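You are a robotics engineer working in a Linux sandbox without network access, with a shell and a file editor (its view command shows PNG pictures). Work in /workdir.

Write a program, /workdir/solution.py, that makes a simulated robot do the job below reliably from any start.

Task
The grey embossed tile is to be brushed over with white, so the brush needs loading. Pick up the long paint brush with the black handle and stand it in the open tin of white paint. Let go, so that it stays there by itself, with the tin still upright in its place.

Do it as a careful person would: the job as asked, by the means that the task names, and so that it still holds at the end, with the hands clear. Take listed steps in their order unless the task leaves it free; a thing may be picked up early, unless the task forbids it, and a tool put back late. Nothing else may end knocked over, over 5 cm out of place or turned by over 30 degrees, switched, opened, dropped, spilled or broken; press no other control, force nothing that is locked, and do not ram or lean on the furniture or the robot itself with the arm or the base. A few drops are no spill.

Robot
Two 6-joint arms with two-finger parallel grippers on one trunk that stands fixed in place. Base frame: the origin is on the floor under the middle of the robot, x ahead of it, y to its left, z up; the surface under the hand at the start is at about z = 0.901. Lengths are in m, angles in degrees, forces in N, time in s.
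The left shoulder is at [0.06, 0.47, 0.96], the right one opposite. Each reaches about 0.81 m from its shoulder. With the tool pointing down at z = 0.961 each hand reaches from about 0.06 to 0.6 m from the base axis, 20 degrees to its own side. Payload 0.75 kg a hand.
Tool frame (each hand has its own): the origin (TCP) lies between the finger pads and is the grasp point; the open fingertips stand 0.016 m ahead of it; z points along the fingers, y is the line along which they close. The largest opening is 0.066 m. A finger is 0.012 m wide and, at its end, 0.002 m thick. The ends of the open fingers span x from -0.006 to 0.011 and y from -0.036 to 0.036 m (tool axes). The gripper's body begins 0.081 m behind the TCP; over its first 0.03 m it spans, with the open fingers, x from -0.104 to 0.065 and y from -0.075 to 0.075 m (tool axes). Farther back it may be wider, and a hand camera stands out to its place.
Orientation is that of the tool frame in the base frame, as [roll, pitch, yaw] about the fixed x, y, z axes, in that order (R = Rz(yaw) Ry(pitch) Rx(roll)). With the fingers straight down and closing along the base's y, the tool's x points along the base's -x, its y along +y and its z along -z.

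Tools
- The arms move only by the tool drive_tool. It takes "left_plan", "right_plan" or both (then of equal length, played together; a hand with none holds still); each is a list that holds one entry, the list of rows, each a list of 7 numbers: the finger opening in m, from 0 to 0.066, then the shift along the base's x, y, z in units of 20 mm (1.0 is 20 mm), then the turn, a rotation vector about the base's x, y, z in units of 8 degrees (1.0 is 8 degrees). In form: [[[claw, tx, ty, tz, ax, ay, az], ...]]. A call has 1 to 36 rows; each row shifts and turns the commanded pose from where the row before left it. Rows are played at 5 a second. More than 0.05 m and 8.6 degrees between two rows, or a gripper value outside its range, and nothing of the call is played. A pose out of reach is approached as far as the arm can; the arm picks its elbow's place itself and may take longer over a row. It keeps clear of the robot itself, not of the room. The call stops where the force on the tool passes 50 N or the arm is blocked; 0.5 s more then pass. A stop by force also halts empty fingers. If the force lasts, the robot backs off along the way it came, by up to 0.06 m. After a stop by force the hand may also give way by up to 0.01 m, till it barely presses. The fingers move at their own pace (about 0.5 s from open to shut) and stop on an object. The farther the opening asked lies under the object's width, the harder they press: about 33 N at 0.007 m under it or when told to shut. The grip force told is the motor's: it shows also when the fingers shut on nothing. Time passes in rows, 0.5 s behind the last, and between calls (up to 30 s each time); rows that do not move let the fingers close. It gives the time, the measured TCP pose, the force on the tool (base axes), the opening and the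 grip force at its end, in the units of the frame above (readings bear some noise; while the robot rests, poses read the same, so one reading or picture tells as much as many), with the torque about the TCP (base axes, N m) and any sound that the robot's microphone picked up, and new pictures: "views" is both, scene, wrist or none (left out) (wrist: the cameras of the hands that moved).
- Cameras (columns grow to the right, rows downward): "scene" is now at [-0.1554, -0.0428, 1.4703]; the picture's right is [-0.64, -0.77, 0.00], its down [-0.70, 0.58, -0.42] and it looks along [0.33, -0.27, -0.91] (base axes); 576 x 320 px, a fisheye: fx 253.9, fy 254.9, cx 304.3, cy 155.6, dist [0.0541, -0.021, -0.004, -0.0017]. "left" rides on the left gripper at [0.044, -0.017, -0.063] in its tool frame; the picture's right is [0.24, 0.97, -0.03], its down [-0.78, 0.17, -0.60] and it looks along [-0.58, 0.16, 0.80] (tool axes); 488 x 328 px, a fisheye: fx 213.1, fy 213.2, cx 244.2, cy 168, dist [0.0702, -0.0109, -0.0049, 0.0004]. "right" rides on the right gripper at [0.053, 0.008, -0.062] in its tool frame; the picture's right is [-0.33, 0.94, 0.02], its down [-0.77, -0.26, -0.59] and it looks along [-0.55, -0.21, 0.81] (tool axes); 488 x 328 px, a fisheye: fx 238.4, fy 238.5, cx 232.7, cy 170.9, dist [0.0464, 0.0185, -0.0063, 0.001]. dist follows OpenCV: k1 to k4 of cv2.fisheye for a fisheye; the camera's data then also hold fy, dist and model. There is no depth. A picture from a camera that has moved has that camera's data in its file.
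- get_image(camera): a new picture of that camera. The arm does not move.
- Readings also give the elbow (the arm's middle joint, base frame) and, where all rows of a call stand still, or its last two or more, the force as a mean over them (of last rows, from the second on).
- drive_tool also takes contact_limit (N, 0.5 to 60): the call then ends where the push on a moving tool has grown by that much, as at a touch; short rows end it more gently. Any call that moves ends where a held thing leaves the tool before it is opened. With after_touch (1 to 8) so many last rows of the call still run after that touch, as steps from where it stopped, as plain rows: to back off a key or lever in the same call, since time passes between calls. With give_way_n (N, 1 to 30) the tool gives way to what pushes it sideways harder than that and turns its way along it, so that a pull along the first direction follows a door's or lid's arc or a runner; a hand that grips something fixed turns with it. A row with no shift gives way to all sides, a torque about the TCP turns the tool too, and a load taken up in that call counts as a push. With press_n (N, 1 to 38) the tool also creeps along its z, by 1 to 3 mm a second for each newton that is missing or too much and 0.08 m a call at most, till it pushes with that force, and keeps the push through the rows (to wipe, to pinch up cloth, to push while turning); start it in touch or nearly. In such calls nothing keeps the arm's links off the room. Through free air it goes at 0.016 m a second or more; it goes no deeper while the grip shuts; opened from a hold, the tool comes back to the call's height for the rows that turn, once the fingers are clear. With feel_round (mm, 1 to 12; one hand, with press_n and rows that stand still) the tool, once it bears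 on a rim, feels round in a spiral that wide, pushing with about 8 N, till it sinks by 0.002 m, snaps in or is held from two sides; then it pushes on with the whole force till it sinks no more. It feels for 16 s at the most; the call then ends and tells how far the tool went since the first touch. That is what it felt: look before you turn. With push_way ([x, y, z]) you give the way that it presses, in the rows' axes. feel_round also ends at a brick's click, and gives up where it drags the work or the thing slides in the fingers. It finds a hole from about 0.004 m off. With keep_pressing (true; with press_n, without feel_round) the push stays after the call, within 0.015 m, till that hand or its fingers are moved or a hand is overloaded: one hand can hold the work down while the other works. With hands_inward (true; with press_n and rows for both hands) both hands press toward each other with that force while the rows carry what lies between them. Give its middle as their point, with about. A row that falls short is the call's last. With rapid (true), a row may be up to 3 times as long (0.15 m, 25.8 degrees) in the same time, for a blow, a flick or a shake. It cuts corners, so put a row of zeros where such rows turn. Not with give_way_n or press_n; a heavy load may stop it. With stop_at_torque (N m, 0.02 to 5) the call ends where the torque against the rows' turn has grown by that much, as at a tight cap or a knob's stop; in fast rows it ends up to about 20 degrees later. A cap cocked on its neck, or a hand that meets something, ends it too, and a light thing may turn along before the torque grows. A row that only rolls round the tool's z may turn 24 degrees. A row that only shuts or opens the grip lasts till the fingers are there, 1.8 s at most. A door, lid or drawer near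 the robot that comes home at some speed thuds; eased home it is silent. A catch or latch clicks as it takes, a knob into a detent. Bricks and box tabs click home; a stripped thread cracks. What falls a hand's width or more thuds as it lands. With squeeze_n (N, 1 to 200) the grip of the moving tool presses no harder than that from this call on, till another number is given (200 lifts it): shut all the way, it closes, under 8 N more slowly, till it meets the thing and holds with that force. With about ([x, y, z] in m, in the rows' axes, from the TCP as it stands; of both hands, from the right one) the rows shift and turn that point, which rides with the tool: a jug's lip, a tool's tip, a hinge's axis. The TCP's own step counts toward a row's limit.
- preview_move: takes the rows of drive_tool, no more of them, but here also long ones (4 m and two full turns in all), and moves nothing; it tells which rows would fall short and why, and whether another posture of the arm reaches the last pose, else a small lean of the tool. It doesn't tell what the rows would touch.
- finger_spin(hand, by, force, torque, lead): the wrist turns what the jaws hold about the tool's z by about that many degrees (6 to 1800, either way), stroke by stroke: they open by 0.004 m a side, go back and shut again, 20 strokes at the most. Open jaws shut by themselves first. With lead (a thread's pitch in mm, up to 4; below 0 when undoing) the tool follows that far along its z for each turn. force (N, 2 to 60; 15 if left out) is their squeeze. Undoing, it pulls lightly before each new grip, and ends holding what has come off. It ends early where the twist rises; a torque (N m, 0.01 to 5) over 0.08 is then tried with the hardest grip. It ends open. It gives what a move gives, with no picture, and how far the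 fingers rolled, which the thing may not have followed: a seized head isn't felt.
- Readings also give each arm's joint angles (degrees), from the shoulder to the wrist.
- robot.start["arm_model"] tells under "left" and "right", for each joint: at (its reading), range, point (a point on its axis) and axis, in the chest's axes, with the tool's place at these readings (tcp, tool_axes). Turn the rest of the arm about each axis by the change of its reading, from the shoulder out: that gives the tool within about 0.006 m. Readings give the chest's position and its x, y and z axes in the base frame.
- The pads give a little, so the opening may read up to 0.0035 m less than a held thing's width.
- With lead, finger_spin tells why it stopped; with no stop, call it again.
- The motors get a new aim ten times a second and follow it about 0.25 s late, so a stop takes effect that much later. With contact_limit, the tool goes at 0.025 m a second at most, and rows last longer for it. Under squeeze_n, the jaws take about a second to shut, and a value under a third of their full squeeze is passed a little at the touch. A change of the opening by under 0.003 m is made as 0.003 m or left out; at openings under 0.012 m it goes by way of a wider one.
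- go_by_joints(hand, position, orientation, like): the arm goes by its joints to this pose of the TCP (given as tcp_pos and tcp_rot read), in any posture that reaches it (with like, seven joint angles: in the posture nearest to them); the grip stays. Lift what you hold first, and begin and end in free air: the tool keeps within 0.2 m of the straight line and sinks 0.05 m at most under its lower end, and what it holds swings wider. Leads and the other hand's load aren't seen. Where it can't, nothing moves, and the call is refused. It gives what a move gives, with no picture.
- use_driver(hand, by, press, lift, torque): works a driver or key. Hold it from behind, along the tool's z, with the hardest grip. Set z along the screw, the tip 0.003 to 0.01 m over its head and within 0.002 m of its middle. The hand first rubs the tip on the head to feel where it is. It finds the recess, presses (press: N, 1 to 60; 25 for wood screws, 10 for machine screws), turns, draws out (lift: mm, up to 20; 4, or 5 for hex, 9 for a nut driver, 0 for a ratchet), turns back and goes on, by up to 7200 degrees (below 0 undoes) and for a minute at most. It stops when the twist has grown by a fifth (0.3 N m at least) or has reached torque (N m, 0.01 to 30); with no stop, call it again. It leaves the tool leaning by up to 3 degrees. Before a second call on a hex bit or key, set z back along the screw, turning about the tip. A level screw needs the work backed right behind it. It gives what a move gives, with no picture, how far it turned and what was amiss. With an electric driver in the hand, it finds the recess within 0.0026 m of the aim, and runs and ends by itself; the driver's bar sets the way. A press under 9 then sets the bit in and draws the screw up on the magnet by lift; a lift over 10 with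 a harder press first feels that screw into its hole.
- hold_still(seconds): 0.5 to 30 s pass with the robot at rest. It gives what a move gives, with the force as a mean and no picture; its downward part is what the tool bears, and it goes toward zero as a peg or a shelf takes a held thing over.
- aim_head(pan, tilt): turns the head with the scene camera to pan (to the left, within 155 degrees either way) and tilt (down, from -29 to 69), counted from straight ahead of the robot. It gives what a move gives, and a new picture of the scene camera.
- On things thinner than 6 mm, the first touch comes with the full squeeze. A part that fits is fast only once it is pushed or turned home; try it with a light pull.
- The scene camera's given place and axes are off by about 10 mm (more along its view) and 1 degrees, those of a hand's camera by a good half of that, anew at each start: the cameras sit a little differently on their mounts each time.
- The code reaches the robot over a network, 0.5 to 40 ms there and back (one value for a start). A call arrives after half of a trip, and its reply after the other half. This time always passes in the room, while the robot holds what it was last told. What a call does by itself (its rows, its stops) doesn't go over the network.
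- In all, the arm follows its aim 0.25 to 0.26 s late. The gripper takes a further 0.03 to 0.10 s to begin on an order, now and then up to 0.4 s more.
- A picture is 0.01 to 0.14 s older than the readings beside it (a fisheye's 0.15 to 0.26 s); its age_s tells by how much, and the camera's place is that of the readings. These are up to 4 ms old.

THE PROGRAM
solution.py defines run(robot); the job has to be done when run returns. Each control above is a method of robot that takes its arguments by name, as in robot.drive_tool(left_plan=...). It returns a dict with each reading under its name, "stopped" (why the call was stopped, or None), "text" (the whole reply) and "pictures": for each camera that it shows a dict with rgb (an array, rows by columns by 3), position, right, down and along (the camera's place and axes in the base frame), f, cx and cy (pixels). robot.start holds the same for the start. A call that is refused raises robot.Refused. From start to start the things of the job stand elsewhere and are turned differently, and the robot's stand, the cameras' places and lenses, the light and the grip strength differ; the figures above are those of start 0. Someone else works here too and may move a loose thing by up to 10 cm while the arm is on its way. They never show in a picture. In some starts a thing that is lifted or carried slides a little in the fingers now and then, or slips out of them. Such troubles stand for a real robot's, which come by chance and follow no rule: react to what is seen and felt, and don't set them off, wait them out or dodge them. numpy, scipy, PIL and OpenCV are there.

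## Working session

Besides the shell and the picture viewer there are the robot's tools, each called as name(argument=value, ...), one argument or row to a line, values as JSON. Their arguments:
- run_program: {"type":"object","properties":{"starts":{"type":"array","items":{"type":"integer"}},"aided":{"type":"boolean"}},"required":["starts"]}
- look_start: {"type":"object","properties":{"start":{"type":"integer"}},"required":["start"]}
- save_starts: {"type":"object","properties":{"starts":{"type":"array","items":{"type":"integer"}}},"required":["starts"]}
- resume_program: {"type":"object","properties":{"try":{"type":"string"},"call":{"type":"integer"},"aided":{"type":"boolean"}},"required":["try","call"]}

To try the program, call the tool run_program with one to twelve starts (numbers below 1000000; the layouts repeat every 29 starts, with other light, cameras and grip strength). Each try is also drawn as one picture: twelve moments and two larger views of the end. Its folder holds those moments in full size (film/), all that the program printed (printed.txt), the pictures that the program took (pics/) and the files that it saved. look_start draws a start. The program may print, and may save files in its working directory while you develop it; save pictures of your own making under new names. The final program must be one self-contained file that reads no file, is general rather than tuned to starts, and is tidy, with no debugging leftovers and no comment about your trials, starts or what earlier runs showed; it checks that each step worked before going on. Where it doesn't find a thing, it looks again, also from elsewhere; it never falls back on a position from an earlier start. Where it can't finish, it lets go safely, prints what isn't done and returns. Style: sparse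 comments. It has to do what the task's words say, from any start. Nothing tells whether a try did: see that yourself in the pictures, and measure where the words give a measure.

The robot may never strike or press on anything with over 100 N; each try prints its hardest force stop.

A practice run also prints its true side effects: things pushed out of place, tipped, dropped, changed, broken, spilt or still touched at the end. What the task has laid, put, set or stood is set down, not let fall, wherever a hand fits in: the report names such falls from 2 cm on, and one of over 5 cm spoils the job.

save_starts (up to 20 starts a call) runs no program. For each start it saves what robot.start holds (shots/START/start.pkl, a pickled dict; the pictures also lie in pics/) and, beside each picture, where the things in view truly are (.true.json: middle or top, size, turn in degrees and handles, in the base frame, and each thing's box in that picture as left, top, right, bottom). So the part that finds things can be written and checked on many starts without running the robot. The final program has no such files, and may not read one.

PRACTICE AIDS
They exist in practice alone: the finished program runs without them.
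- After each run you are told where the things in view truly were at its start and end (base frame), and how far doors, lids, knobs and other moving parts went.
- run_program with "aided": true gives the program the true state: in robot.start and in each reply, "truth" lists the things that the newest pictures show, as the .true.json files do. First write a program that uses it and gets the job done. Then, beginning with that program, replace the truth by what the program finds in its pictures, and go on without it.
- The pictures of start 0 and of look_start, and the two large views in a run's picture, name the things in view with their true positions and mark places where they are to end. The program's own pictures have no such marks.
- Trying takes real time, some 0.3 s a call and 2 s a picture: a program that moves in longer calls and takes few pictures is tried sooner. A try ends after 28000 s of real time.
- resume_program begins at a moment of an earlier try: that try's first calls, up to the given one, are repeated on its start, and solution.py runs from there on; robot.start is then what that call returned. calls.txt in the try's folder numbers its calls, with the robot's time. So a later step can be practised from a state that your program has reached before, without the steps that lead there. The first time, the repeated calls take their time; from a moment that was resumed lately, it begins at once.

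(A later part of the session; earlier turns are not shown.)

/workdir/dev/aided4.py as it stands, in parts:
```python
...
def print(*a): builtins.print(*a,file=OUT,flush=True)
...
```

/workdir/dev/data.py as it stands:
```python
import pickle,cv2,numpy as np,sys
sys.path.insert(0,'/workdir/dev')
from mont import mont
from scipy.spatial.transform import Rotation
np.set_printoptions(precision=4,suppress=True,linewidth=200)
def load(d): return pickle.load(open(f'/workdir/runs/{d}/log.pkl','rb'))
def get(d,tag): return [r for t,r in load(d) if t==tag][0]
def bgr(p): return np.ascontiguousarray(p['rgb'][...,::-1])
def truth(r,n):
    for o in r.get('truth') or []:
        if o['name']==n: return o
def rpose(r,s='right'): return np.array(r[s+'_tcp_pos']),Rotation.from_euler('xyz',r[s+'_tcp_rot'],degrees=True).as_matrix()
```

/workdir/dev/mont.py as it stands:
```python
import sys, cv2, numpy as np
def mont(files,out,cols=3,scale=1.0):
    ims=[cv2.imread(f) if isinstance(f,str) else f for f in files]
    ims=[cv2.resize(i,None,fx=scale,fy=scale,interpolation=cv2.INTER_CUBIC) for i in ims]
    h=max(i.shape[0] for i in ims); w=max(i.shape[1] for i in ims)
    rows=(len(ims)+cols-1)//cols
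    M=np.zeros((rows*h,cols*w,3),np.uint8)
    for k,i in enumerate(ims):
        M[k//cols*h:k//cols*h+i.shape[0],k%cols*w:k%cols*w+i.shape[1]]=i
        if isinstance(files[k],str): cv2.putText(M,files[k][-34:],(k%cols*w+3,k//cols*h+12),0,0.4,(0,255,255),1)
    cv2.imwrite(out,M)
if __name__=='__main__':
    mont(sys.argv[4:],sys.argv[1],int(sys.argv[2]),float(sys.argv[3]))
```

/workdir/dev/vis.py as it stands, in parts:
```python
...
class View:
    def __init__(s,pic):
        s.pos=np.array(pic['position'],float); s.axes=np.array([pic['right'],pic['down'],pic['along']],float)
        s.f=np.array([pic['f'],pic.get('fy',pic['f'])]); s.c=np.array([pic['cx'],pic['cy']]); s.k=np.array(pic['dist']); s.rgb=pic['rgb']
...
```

View /tmp/m1.png

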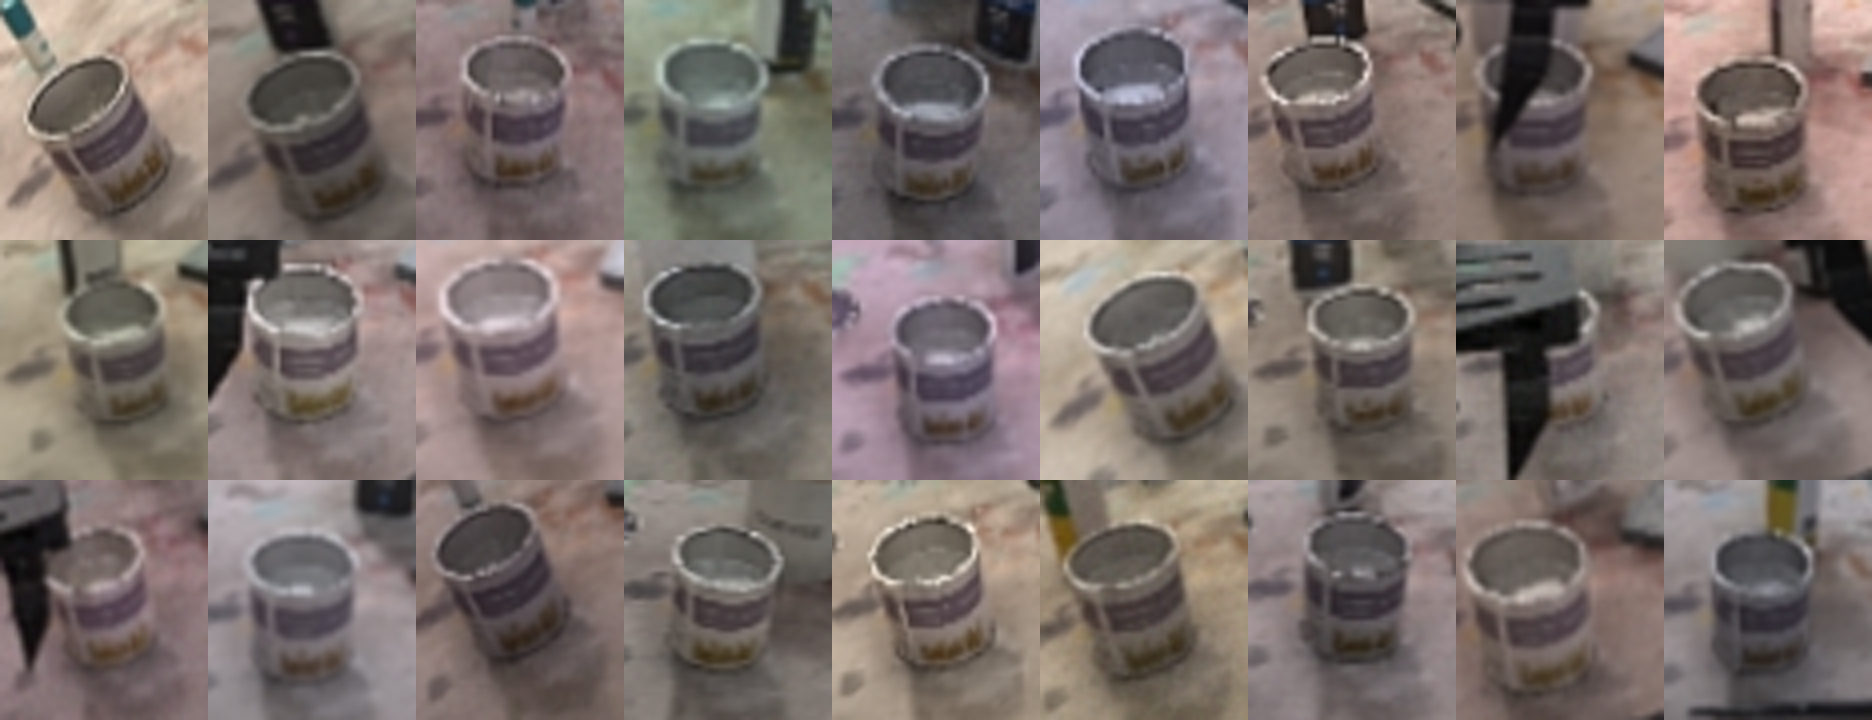

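View /tmp/m2.png

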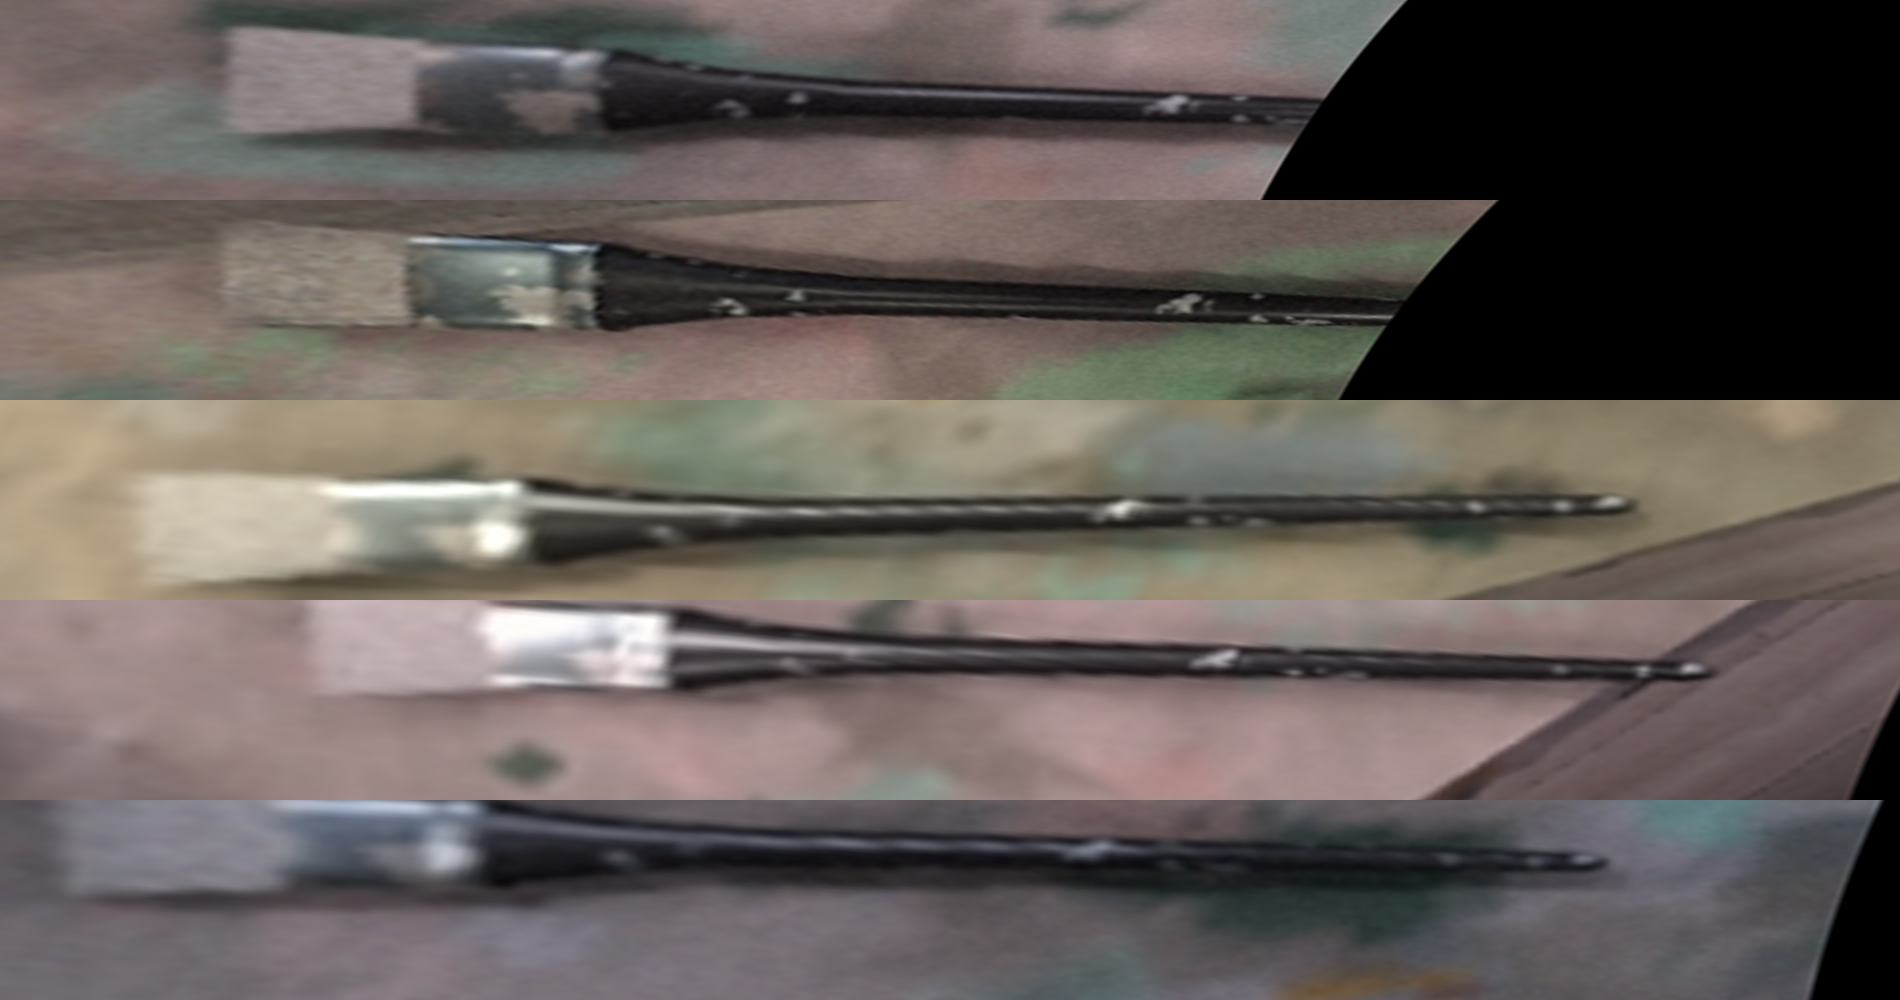

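```bash
cd /workdir; cat > dev/p_head.py <<'E'
"""Pick up the long black brush and stand it, bristles down, in the tin of white paint."""
from collections import namedtuple
from itertools import product

import cv2
import numpy as np
from scipy.ndimage import map_coordinates
from scipy.optimize import least_squares
from scipy.spatial.transform import Rotation

UP = np.array([0.0, 0.0, 1.0])
DEG = np.pi / 180
TABLE = 0.901  # first guess only; the cameras and a touch give the real height

E
cat > dev/p_vision.py <<'E'
# Brush: half width and half thickness at stations counted from the bristle tip.
LENGTH, SHOULDER, GRIP = 0.289, 0.0755, 0.158
STATIONS = [0.0, 0.0375, 0.0755, 0.085, 0.1, 0.115, 0.13, 0.155, 0.19, 0.24, 0.289]
HALF_WIDTH = np.array([19.5, 17.0, 15.8, 13.8, 10.3, 8.2, 7.4, 6.9, 6.2, 5.0, 3.6]) / 1000
HALF_THICK = np.array([3.0, 5.0, 7.4, 7.4, 7.4, 7.4, 7.3, 6.9, 6.2, 5.0, 3.6]) / 1000

# Tin: outer size, the dark ring inside its rim, and the dark seam at its foot.
TIN_RADIUS, TIN_HEIGHT = 0.0435, 0.094
RING_RADIUS, SEAM_RADIUS, SEAM_DEPTH = 0.0395, 0.0425, 0.092

# A brush's frame lies at station GRIP, x toward the bristles, y along their width.
# A tin's frame lies in the middle of its mouth, z up.
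Pose = namedtuple("Pose", "p R")


def unit(v):
    return v / (np.linalg.norm(v, axis=-1, keepdims=True) + 1e-12)


def turn(vector):
    return Rotation.from_rotvec(vector).as_matrix()


def turn_between(start, end):
    return Rotation.from_matrix(end @ start.T).as_rotvec()


def rx(a):
    return np.array([[1, 0, 0], [0, np.cos(a), -np.sin(a)], [0, np.sin(a), np.cos(a)]])


def ry(a):
    return np.array([[np.cos(a), 0, np.sin(a)], [0, 1, 0], [-np.sin(a), 0, np.cos(a)]])


def rz(a):
    return np.array([[np.cos(a), -np.sin(a), 0], [np.sin(a), np.cos(a), 0], [0, 0, 1]])


def azimuth(v):
    return np.arctan2(v[1], v[0])


def chain(a, b):
    return Pose(a.p + a.R @ b.p, a.R @ b.R)


def inverse(a):
    return Pose(-a.R.T @ a.p, a.R.T)


def shifted(a, by):
    return Pose(a.p + by, a.R)


def varied(pose, x):
    """The pose, shifted by x[..., :3] and turned by x[..., 3:] in its own axes."""
    return Pose(pose.p + x[..., :3] @ pose.R.T, pose.R @ turn(x[..., 3:]))


def placed(poses, points):
    return poses.p[..., None, :] + points @ np.swapaxes(poses.R, -1, -2)


class View:
    """One fisheye picture."""

    def __init__(self, picture):
        self.position = np.array(picture["position"], float)
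        self.axes = np.array([picture["right"], picture["down"], picture["along"]], float)
        self.focal = np.array([picture["f"], picture["fy"]])
        self.centre = np.array([picture["cx"], picture["cy"]])
        self.dist = np.r_[np.array(picture["dist"])[::-1], 1.0]
        rgb = cv2.GaussianBlur(np.asarray(picture["rgb"], np.float32), (0, 0), 0.6)
        rgb = rgb + 0.2 * np.percentile(rgb, 80)
        self.grey = rgb.mean(axis=2)
        self.tone = np.log(self.grey)
        self.blueness = np.log(rgb[..., 2] / rgb[..., 1])

    def project(self, points):
        c = (points - self.position) @ self.axes.T
        r = np.hypot(c[..., 0], c[..., 1]) + 1e-9
        angle = np.minimum(np.arctan2(r, c[..., 2]), 1.3)
        scale = angle * np.polyval(self.dist, angle**2) / r
        return c[..., :2] * scale[..., None] * self.focal + self.centre

    def read(self, layer, pixels):
        """Values at these pixels; nan outside the picture or the lens circle."""
        values = map_coordinates(layer, [pixels[..., 1], pixels[..., 0]], order=1, cval=np.nan)
        off = (pixels - self.centre) / self.focal
        return np.where(np.hypot(off[..., 0], off[..., 1]) < 1.1, values, np.nan)


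def search(score, guess, spread, samples):
    """The change of the guess, within the spread, that scores best."""
    rng = np.random.default_rng(0)
    spread = np.asarray(spread)
    x = rng.uniform(-1, 1, (samples, 6)) * spread
    values = np.concatenate([score(varied(guess, part)) for part in np.array_split(x, samples // 500)])
    for size in np.geomspace(0.15, 0.01, 12):
        best = np.argsort(-values)[:30]
        parents, a, b = (x[rng.choice(best, 400)] for _ in range(3))
        new = parents + (a - b) * rng.choice([0, 0.5], (400, 1)) + rng.normal(0, size, (400, 6)) * spread * rng.uniform(0, 1, (400, 1))
        new = np.clip(new, -spread, spread)
        x, values = np.r_[x[best], new], np.r_[values[best], score(varied(guess, new))]
    return x[np.argmax(values)], values.max()


def snap(outline, response, guess, x, sigma, least):
    """Pull an outline onto the picture's edges. Gives the pose and which points found one."""
    for reach in (4.0, 2.5, 1.5):
        pixels, normals = outline(varied(guess, x))
        steps = np.arange(-reach, reach + 0.01, 0.125)
        values = response(pixels[:, None] + steps[:, None] * normals[:, None], normals[:, None])
        peak = values.argmax(axis=1)
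        found = (values.max(axis=1) > least) & (peak > 0) & (peak < len(steps) - 1)
        targets = pixels + steps[peak, None] * normals

        def misfit(y):
            gaps = ((outline(varied(guess, y))[0] - targets) * normals).sum(axis=1)[found]
            return np.r_[np.sign(gaps) * np.sqrt(np.log1p((gaps / 0.7)**2)), y / sigma]

        x = least_squares(misfit, x, x_scale=sigma, max_nfev=25).x
    return varied(guess, x), found


def handle_sides(view, poses, stations):
    """Pixels of the handle's two silhouette edges at these stations."""
    w, h = np.interp(stations, STATIONS, HALF_WIDTH), np.interp(stations, STATIONS, HALF_THICK)
    eye = np.einsum("...i,...ij->...j", view.position - poses.p, poses.R)
    a, b = eye[..., 1:2] / w, eye[..., 2:3] / h
    facing, half = np.arctan2(b, a), np.arccos(1 / np.maximum(np.hypot(a, b), 1.01))
    along = np.broadcast_to(GRIP - stations, a.shape)
    return [view.project(placed(poses, np.stack([along, w * np.cos(t), h * np.sin(t)], axis=-1)))
            for t in (facing - half, facing + half)]


def handle_score(view, poses, stations):
    """How much darker the handle is than both its flanks, from -1 to 1."""
    left, right = handle_sides(view, poses, stations)
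    across = right - left
    margin = unit(across) * 2.0 + across * 0.1
    flanks = view.read(view.tone, np.stack([left - margin, right + margin]))
    inner = view.read(view.tone, np.stack([left + k * across for k in (0.12, 0.88, 0.37, 0.63)]))
    ridge = np.clip((flanks.min(axis=0) - inner.mean(axis=0)) / 0.5, -1, 1)
    edges = np.clip((flanks - inner[:2]) / 0.5, -1, 1).mean(axis=0)
    value = (ridge + edges) / 2
    return np.nansum(value, axis=-1) / np.maximum(np.isfinite(value).sum(axis=-1), 0.4 * len(stations))


def brush_outline(view, pose, stations):
    """Edge pixels of the handle, with normals that point from dark to light."""
    left, right = handle_sides(view, pose, stations)
    pixels, normals = [left, right], []
    for side, other in ((left, right), (right, left)):
        normal = unit(np.gradient(side, axis=0))[:, ::-1] * [1, -1]
        normals.append(normal * np.sign(((side - other) * normal).sum(axis=1, keepdims=True)))
    t = np.linspace(35, 145, 11) * DEG
    arc = np.c_[np.full_like(t, GRIP - SHOULDER), HALF_WIDTH[2] * np.cos(t), HALF_THICK[2] * np.sin(t)]
    pixels.append(view.project(placed(pose, arc)))
    normals.append(unit(view.project(placed(pose, arc + [0.002, 0, 0])) - pixels[-1]))
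    return np.concatenate(pixels), np.concatenate(normals)


def step_response(view, pixels, normals):
    light, dark = view.read(view.grey, np.stack([pixels + normals, pixels - normals]))
    return np.nan_to_num((light - dark) / (light + dark).mean(axis=-1, keepdims=True) * 2)


def fit_brush(view, guess, spread, sigma, samples=4000):
    """The brush near the guess and how well it matches."""
    def score(poses):
        ends = np.array([[GRIP - SHOULDER + k, y, 0.005] for k in (0.012, -0.008) for y in (-0.008, 0, 0.008)])
        tones = view.read(view.tone, view.project(placed(poses, ends)))
        shoulder = np.nan_to_num(np.clip((tones[..., :3] - tones[..., 3:]).mean(axis=-1) / 0.4, -1, 1))
        return 0.85 * handle_score(view, poses, coarse) + 0.15 * shoulder

    coarse, fine = np.geomspace(0.08, 0.28, 22), np.linspace(0.079, 0.282, 70)
    x, _ = search(score, guess, spread, samples)
    pose, found = snap(lambda p: brush_outline(view, p, fine), lambda u, n: step_response(view, u, n), guess, x, np.array(sigma), 0.08)
    return pose, float(score(pose)), found


def dark_strokes(view, count):
    """Middles and directions of the most handle-like strokes on the table."""
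    cell, size, middle = 0.003, 440, np.array([0.45, -0.1, TABLE + 0.008])
    axis = (np.arange(size) - size / 2) * cell
    x, y = np.meshgrid(axis, axis)
    plan = view.read(view.tone, view.project(middle + np.stack([x, y, 0 * x], axis=-1)))
    plan = np.where(np.abs(x) < 0.42, plan, np.nan).astype(np.float32)
    strokes = []
    for degrees in np.arange(0, 180, 2.5):
        warp = cv2.getRotationMatrix2D((size / 2, size / 2), degrees, 1)
        level = cv2.blur(cv2.warpAffine(np.nan_to_num(plan, nan=-9), warp, (size, size), borderValue=-9), (3, 3))
        ridge = np.minimum(np.roll(level, 5, axis=0), np.roll(level, -5, axis=0)) - level
        ridge = cv2.blur(np.clip(ridge, -0.3, 0.4), (61, 1))
        for _ in range(3):
            _, value, _, spot = cv2.minMaxLoc(ridge)
            cv2.ellipse(ridge, spot, (40, 10), 0, 0, 360, -1, -1)
            R = rz(degrees * DEG)
            strokes.append((value, Pose(middle + R @ [axis[spot[0]], axis[spot[1]], 0], R)))
    kept = []
    for _, stroke in sorted(strokes, key=lambda s: -s[0]):
        if all(np.linalg.norm(stroke.p - other.p) > 0.05 for other in kept):
            kept.append(stroke)
    return kept[:count]


def spot_brush(view):
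    """Candidates for the brush anywhere on the table, best first."""
    fits = []
    for stroke, flip in product(dark_strokes(view, 3), (0, np.pi)):
        R = stroke.R @ rz(flip)
        fits.append(fit_brush(view, Pose(stroke.p + 0.025 * R[:, 0], R), [0.05, 0.006, 0, 0, 0, 4 * DEG],
                              [0.05, 0.01, 0.001, 0.001, 0.001, 0.1], 1000))
    return sorted(fits, key=lambda fit: -fit[1])

E
cat > dev/t_scene.py <<'E'
import sys,json,glob,os,time; sys.path.insert(0,'dev')
from data import *
exec(open('dev/p_head.py').read()+open('dev/p_vision.py').read())
for i in range(29):
    s=pickle.load(open(f'shots/{i}/start.pkl','rb')); d={o['name']:o for o in json.load(open(f'shots/{i}/pics/000_scene.true.json'))['things']}
    b=d['long black brush']; t=time.time(); F=spot_brush(View(s['pictures']['scene']))
    p,sc,f=F[0]
    print(i,((p.p+p.R[:,0]*(GRIP-LENGTH/2)-b['centre'])*1000).round(),round((azimuth(p.R[:,0])/DEG-b['yaw']+180)%360-180,1),[(round(x[1],2),int(x[2].sum())) for x in F[:4]],round(time.time()-t,1))
E
python3 dev/t_scene.py
```

```text
0 [-119. -471.    0.] 66.1 [(0.13, 34), (0.11, 25), (0.08, 32), (0.0, 27)] 1.5
1 [279. 817.  -7.] 69.4 [(0.17, 69), (0.16, 70), (0.14, 66), (0.11, 58)] 1.3
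2 [336. 774.   8.] 103.4 [(0.16, 35), (0.12, 32), (0.1, 23), (0.06, 32)] 1.3
3 [329. 911.   0.] -63.5 [(0.17, 52), (0.11, 20), (0.03, 15), (0.0, 19)] 1.2
4 [-115. -513.   10.] 105.2 [(0.12, 19), (0.04, 17), (-0.01, 24), (-0.01, 14)] 1.2
5 [176. 760.   9.] 75.5 [(0.11, 47), (0.11, 45), (0.08, 54), (0.07, 42)] 1.3
6 [297. 836.   7.] 54.2 [(0.16, 80), (0.11, 72), (0.09, 26), (0.06, 33)] 1.5
7 [-287. -594.    9.] -123.1 [(0.26, 86), (0.24, 85), (0.1, 26), (0.07, 54)] 1.3
8 [ 49. 699.   6.] -67.3 [(0.09, 27), (0.06, 65), (0.06, 42), (0.0, 27)] 1.3
9 [ 45. 797.  -6.] -36.9 [(0.18, 58), (0.13, 44), (0.13, 35), (0.12, 47)] 1.3
10 [129. 613.  11.] 37.3 [(0.13, 77), (0.1, 56), (0.07, 70), (0.07, 14)] 1.2
11 [ 15. 847.   3.] 92.7 [(0.11, 40), (0.11, 40), (0.1, 41), (0.09, 21)] 1.3
12 [ -63. -544.    8.] 60.4 [(0.12, 49), (0.11, 15), (0.1, 73), (0.09, 69)] 1.5
13 [-290. -712.    1.] 101.6 [(0.1, 24), (0.09, 32), (0.08, 43), (0.06, 19)] 1.4
14 [-100. -424.    2.] 60.9 [(0.16, 24), (0.13, 27), (0.11, 25), (0.06, 10)] 1.2
15 [-185. -423.   -0.] 89.5 [(0.17, 23), (0.17, 60), (0.16, 26), (0.15, 21)] 1.4
16 [-143. -666.   10.] -104.7 [(0.13, 38), (0.1, 18), (0.1, 21), (0.02, 33)] 1.3
17 [338. 648.   4.] -101.9 [(0.34, 53), (0.3, 127), (0.3, 128), (0.27, 125)] 1.2
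18 [-126. -707.   10.] 46.3 [(0.19, 31), (0.16, 82), (0.15, 57), (0.09, 75)] 1.2
19 [-145. -601.    5.] -115.2 [(0.15, 34), (0.13, 38), (0.04, 30), (0.03, 15)] 1.3
20 [211. 801.  -3.] -126.6 [(0.27, 114), (0.23, 115), (0.2, 128), (0.19, 109)] 1.2
21 [392. 823.  -6.] 99.4 [(0.1, 48), (0.04, 49), (0.03, 36), (-0.0, 16)] 1.2
22 [212. 823.  -3.] -66.8 [(0.11, 61), (0.1, 62), (0.09, 54), (0.08, 59)] 1.2
23 [154. -75.   0.] -141.5 [(0.93, 150), (0.85, 129), (0.13, 26), (0.13, 28)] 1.2
24 [-18. 822.  -5.] 62.2 [(0.08, 43), (0.08, 39), (0.02, 43), (-0.0, 42)] 1.2
25 [ 70. 687.  -5.] -104.0 [(0.19, 51), (0.15, 84), (0.12, 44), (0.06, 70)] 1.1
26 [-267. -634.   -1.] -82.7 [(0.14, 16), (0.14, 19), (0.1, 15), (-0.01, 12)] 1.2
27 [183. 824.   5.] -74.5 [(0.24, 64), (0.22, 46), (0.2, 59), (0.11, 33)] 1.3
28 [-115. -452.    2.] -131.7 [(0.23, 45), (0.13, 40), (0.12, 40), (0.06, 43)] 1.4
```

```bash
cd /workdir && ls && ls dev runs && cat dev/p_head.py && cat dev/p_vision.py && cat dev/t_scene.py
```

```text
dev
pics
runs
shots
solution.py
start0
dev:
aided1.py
aided2.py
aided3.py
aided4.py
data.py
kin.py
mont.py
moves.py
p_head.py
p_vision.py
sumA.py
t_scene.py
vis.py

runs:
003_start0
004_start0
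004_start2
004_start5
005_start1
005_start10
005_start12
005_start16
005_start17
005_start27
005_start3
005_start4
005_start6
005_start7
005_start8
005_start9
006_start10
006_start12
006_start16
006_start17
006_start4
006_start8
007_start10
007_start12
007_start16
007_start17
007_start4
007_start8
008_start12
008_start16
008_start17
008_start19
008_start3
008_start4
"""Pick up the long black brush and stand it, bristles down, in the tin of white paint."""
from collections import namedtuple
from itertools import product

import cv2
import numpy as np
from scipy.ndimage import map_coordinates
from scipy.optimize import least_squares
from scipy.spatial.transform import Rotation

UP = np.array([0.0, 0.0, 1.0])
DEG = np.pi / 180
TABLE = 0.901  # first guess only; the cameras and a touch give the real height

# Brush: half width and half thickness at stations counted from the bristle tip.
LENGTH, SHOULDER, GRIP = 0.289, 0.0755, 0.158
STATIONS = [0.0, 0.0375, 0.0755, 0.085, 0.1, 0.115, 0.13, 0.155, 0.19, 0.24, 0.289]
HALF_WIDTH = np.array([19.5, 17.0, 15.8, 13.8, 10.3, 8.2, 7.4, 6.9, 6.2, 5.0, 3.6]) / 1000
HALF_THICK = np.array([3.0, 5.0, 7.4, 7.4, 7.4, 7.4, 7.3, 6.9, 6.2, 5.0, 3.6]) / 1000

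# Tin: outer size, the dark ring inside its rim, and the dark seam at its foot.
TIN_RADIUS, TIN_HEIGHT = 0.0435, 0.094
RING_RADIUS, SEAM_RADIUS, SEAM_DEPTH = 0.0395, 0.0425, 0.092

# A brush's frame lies at station GRIP, x toward the bristles, y along their width.
# A tin's frame lies in the middle of its mouth, z up.
Pose = namedtuple("Pose", "p R")


def unit(v):
    return v / (np.linalg.norm(v, axis=-1, keepdims=True) + 1e-12)


def turn(vector):
    return Rotation.from_rotvec(vector).as_matrix()


def turn_between(start, end):
    return Rotation.from_matrix(end @ start.T).as_rotvec()


def rx(a):
    return np.array([[1, 0, 0], [0, np.cos(a), -np.sin(a)], [0, np.sin(a), np.cos(a)]])


def ry(a):
    return np.array([[np.cos(a), 0, np.sin(a)], [0, 1, 0], [-np.sin(a), 0, np.cos(a)]])


def rz(a):
    return np.array([[np.cos(a), -np.sin(a), 0], [np.sin(a), np.cos(a), 0], [0, 0, 1]])


def azimuth(v):
    return np.arctan2(v[1], v[0])


def chain(a, b):
    return Pose(a.p + a.R @ b.p, a.R @ b.R)


def inverse(a):
    return Pose(-a.R.T @ a.p, a.R.T)


def shifted(a, by):
    return Pose(a.p + by, a.R)


def varied(pose, x):
    """The pose, shifted by x[..., :3] and turned by x[..., 3:] in its own axes."""
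    return Pose(pose.p + x[..., :3] @ pose.R.T, pose.R @ turn(x[..., 3:]))


def placed(poses, points):
    return poses.p[..., None, :] + points @ np.swapaxes(poses.R, -1, -2)


class View:
    """One fisheye picture."""

    def __init__(self, picture):
        self.position = np.array(picture["position"], float)
        self.axes = np.array([picture["right"], picture["down"], picture["along"]], float)
        self.focal = np.array([picture["f"], picture["fy"]])
        self.centre = np.array([picture["cx"], picture["cy"]])
        self.dist = np.r_[np.array(picture["dist"])[::-1], 1.0]
        rgb = cv2.GaussianBlur(np.asarray(picture["rgb"], np.float32), (0, 0), 0.6)
        rgb = rgb + 0.2 * np.percentile(rgb, 80)
        self.grey = rgb.mean(axis=2)
        self.tone = np.log(self.grey)
        self.blueness = np.log(rgb[..., 2] / rgb[..., 1])

    def project(self, points):
        c = (points - self.position) @ self.axes.T
        r = np.hypot(c[..., 0], c[..., 1]) + 1e-9
        angle = np.minimum(np.arctan2(r, c[..., 2]), 1.3)
        scale = angle * np.polyval(self.dist, angle**2) / r
        return c[..., :2] * scale[..., None] * self.focal + self.centre

    def read(self, layer, pixels):
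        """Values at these pixels; nan outside the picture or the lens circle."""
        values = map_coordinates(layer, [pixels[..., 1], pixels[..., 0]], order=1, cval=np.nan)
        off = (pixels - self.centre) / self.focal
        return np.where(np.hypot(off[..., 0], off[..., 1]) < 1.1, values, np.nan)


def search(score, guess, spread, samples):
    """The change of the guess, within the spread, that scores best."""
    rng = np.random.default_rng(0)
    spread = np.asarray(spread)
    x = rng.uniform(-1, 1, (samples, 6)) * spread
    values = np.concatenate([score(varied(guess, part)) for part in np.array_split(x, samples // 500)])
    for size in np.geomspace(0.15, 0.01, 12):
        best = np.argsort(-values)[:30]
        parents, a, b = (x[rng.choice(best, 400)] for _ in range(3))
        new = parents + (a - b) * rng.choice([0, 0.5], (400, 1)) + rng.normal(0, size, (400, 6)) * spread * rng.uniform(0, 1, (400, 1))
        new = np.clip(new, -spread, spread)
        x, values = np.r_[x[best], new], np.r_[values[best], score(varied(guess, new))]
    return x[np.argmax(values)], values.max()


def snap(outline, response, guess, x, sigma, least):
    """Pull an outline onto the picture's edges. Gives the pose and which points found one."""
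    for reach in (4.0, 2.5, 1.5):
        pixels, normals = outline(varied(guess, x))
        steps = np.arange(-reach, reach + 0.01, 0.125)
        values = response(pixels[:, None] + steps[:, None] * normals[:, None], normals[:, None])
        peak = values.argmax(axis=1)
        found = (values.max(axis=1) > least) & (peak > 0) & (peak < len(steps) - 1)
        targets = pixels + steps[peak, None] * normals

        def misfit(y):
            gaps = ((outline(varied(guess, y))[0] - targets) * normals).sum(axis=1)[found]
            return np.r_[np.sign(gaps) * np.sqrt(np.log1p((gaps / 0.7)**2)), y / sigma]

        x = least_squares(misfit, x, x_scale=sigma, max_nfev=25).x
    return varied(guess, x), found


def handle_sides(view, poses, stations):
    """Pixels of the handle's two silhouette edges at these stations."""
    w, h = np.interp(stations, STATIONS, HALF_WIDTH), np.interp(stations, STATIONS, HALF_THICK)
    eye = np.einsum("...i,...ij->...j", view.position - poses.p, poses.R)
    a, b = eye[..., 1:2] / w, eye[..., 2:3] / h
    facing, half = np.arctan2(b, a), np.arccos(1 / np.maximum(np.hypot(a, b), 1.01))
    along = np.broadcast_to(GRIP - stations, a.shape)
    return [view.project(placed(poses, np.stack([along, w * np.cos(t), h * np.sin(t)], axis=-1)))
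            for t in (facing - half, facing + half)]


def handle_score(view, poses, stations):
    """How much darker the handle is than both its flanks, from -1 to 1."""
    left, right = handle_sides(view, poses, stations)
    across = right - left
    margin = unit(across) * 2.0 + across * 0.1
    flanks = view.read(view.tone, np.stack([left - margin, right + margin]))
    inner = view.read(view.tone, np.stack([left + k * across for k in (0.12, 0.88, 0.37, 0.63)]))
    ridge = np.clip((flanks.min(axis=0) - inner.mean(axis=0)) / 0.5, -1, 1)
    edges = np.clip((flanks - inner[:2]) / 0.5, -1, 1).mean(axis=0)
    value = (ridge + edges) / 2
    return np.nansum(value, axis=-1) / np.maximum(np.isfinite(value).sum(axis=-1), 0.4 * len(stations))


def brush_outline(view, pose, stations):
    """Edge pixels of the handle, with normals that point from dark to light."""
    left, right = handle_sides(view, pose, stations)
    pixels, normals = [left, right], []
    for side, other in ((left, right), (right, left)):
        normal = unit(np.gradient(side, axis=0))[:, ::-1] * [1, -1]
        normals.append(normal * np.sign(((side - other) * normal).sum(axis=1, keepdims=True)))
    t = np.linspace(35, 145, 11) * DEG
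    arc = np.c_[np.full_like(t, GRIP - SHOULDER), HALF_WIDTH[2] * np.cos(t), HALF_THICK[2] * np.sin(t)]
    pixels.append(view.project(placed(pose, arc)))
    normals.append(unit(view.project(placed(pose, arc + [0.002, 0, 0])) - pixels[-1]))
    return np.concatenate(pixels), np.concatenate(normals)


def step_response(view, pixels, normals):
    light, dark = view.read(view.grey, np.stack([pixels + normals, pixels - normals]))
    return np.nan_to_num((light - dark) / (light + dark).mean(axis=-1, keepdims=True) * 2)


def fit_brush(view, guess, spread, sigma, samples=4000):
    """The brush near the guess and how well it matches."""
    def score(poses):
        ends = np.array([[GRIP - SHOULDER + k, y, 0.005] for k in (0.012, -0.008) for y in (-0.008, 0, 0.008)])
        tones = view.read(view.tone, view.project(placed(poses, ends)))
        shoulder = np.nan_to_num(np.clip((tones[..., :3] - tones[..., 3:]).mean(axis=-1) / 0.4, -1, 1))
        return 0.85 * handle_score(view, poses, coarse) + 0.15 * shoulder

    coarse, fine = np.geomspace(0.08, 0.28, 22), np.linspace(0.079, 0.282, 70)
    x, _ = search(score, guess, spread, samples)
    pose, found = snap(lambda p: brush_outline(view, p, fine), lambda u, n: step_response(view, u, n), guess, x, np.array(sigma), 0.08)
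    return pose, float(score(pose)), found


def dark_strokes(view, count):
    """Middles and directions of the most handle-like strokes on the table."""
    cell, size, middle = 0.003, 440, np.array([0.45, -0.1, TABLE + 0.008])
    axis = (np.arange(size) - size / 2) * cell
    x, y = np.meshgrid(axis, axis)
    plan = view.read(view.tone, view.project(middle + np.stack([x, y, 0 * x], axis=-1)))
    plan = np.where(np.abs(x) < 0.42, plan, np.nan).astype(np.float32)
    strokes = []
    for degrees in np.arange(0, 180, 2.5):
        warp = cv2.getRotationMatrix2D((size / 2, size / 2), degrees, 1)
        level = cv2.blur(cv2.warpAffine(np.nan_to_num(plan, nan=-9), warp, (size, size), borderValue=-9), (3, 3))
        ridge = np.minimum(np.roll(level, 5, axis=0), np.roll(level, -5, axis=0)) - level
        ridge = cv2.blur(np.clip(ridge, -0.3, 0.4), (61, 1))
        for _ in range(3):
            _, value, _, spot = cv2.minMaxLoc(ridge)
            cv2.ellipse(ridge, spot, (40, 10), 0, 0, 360, -1, -1)
            R = rz(degrees * DEG)
            strokes.append((value, Pose(middle + R @ [axis[spot[0]], axis[spot[1]], 0], R)))
    kept = []
    for _, stroke in sorted(strokes, key=lambda s: -s[0]):
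        if all(np.linalg.norm(stroke.p - other.p) > 0.05 for other in kept):
            kept.append(stroke)
    return kept[:count]


def spot_brush(view):
    """Candidates for the brush anywhere on the table, best first."""
    fits = []
    for stroke, flip in product(dark_strokes(view, 3), (0, np.pi)):
        R = stroke.R @ rz(flip)
        fits.append(fit_brush(view, Pose(stroke.p + 0.025 * R[:, 0], R), [0.05, 0.006, 0, 0, 0, 4 * DEG],
                              [0.05, 0.01, 0.001, 0.001, 0.001, 0.1], 1000))
    return sorted(fits, key=lambda fit: -fit[1])

import sys,json,glob,os,time; sys.path.insert(0,'dev')
from data import *
exec(open('dev/p_head.py').read()+open('dev/p_vision.py').read())
for i in range(29):
    s=pickle.load(open(f'shots/{i}/start.pkl','rb')); d={o['name']:o for o in json.load(open(f'shots/{i}/pics/000_scene.true.json'))['things']}
    b=d['long black brush']; t=time.time(); F=spot_brush(View(s['pictures']['scene']))
    p,sc,f=F[0]
    print(i,((p.p+p.R[:,0]*(GRIP-LENGTH/2)-b['centre'])*1000).round(),round((azimuth(p.R[:,0])/DEG-b['yaw']+180)%360-180,1),[(round(x[1],2),int(x[2].sum())) for x in F[:4]],round(time.time()-t,1))
```

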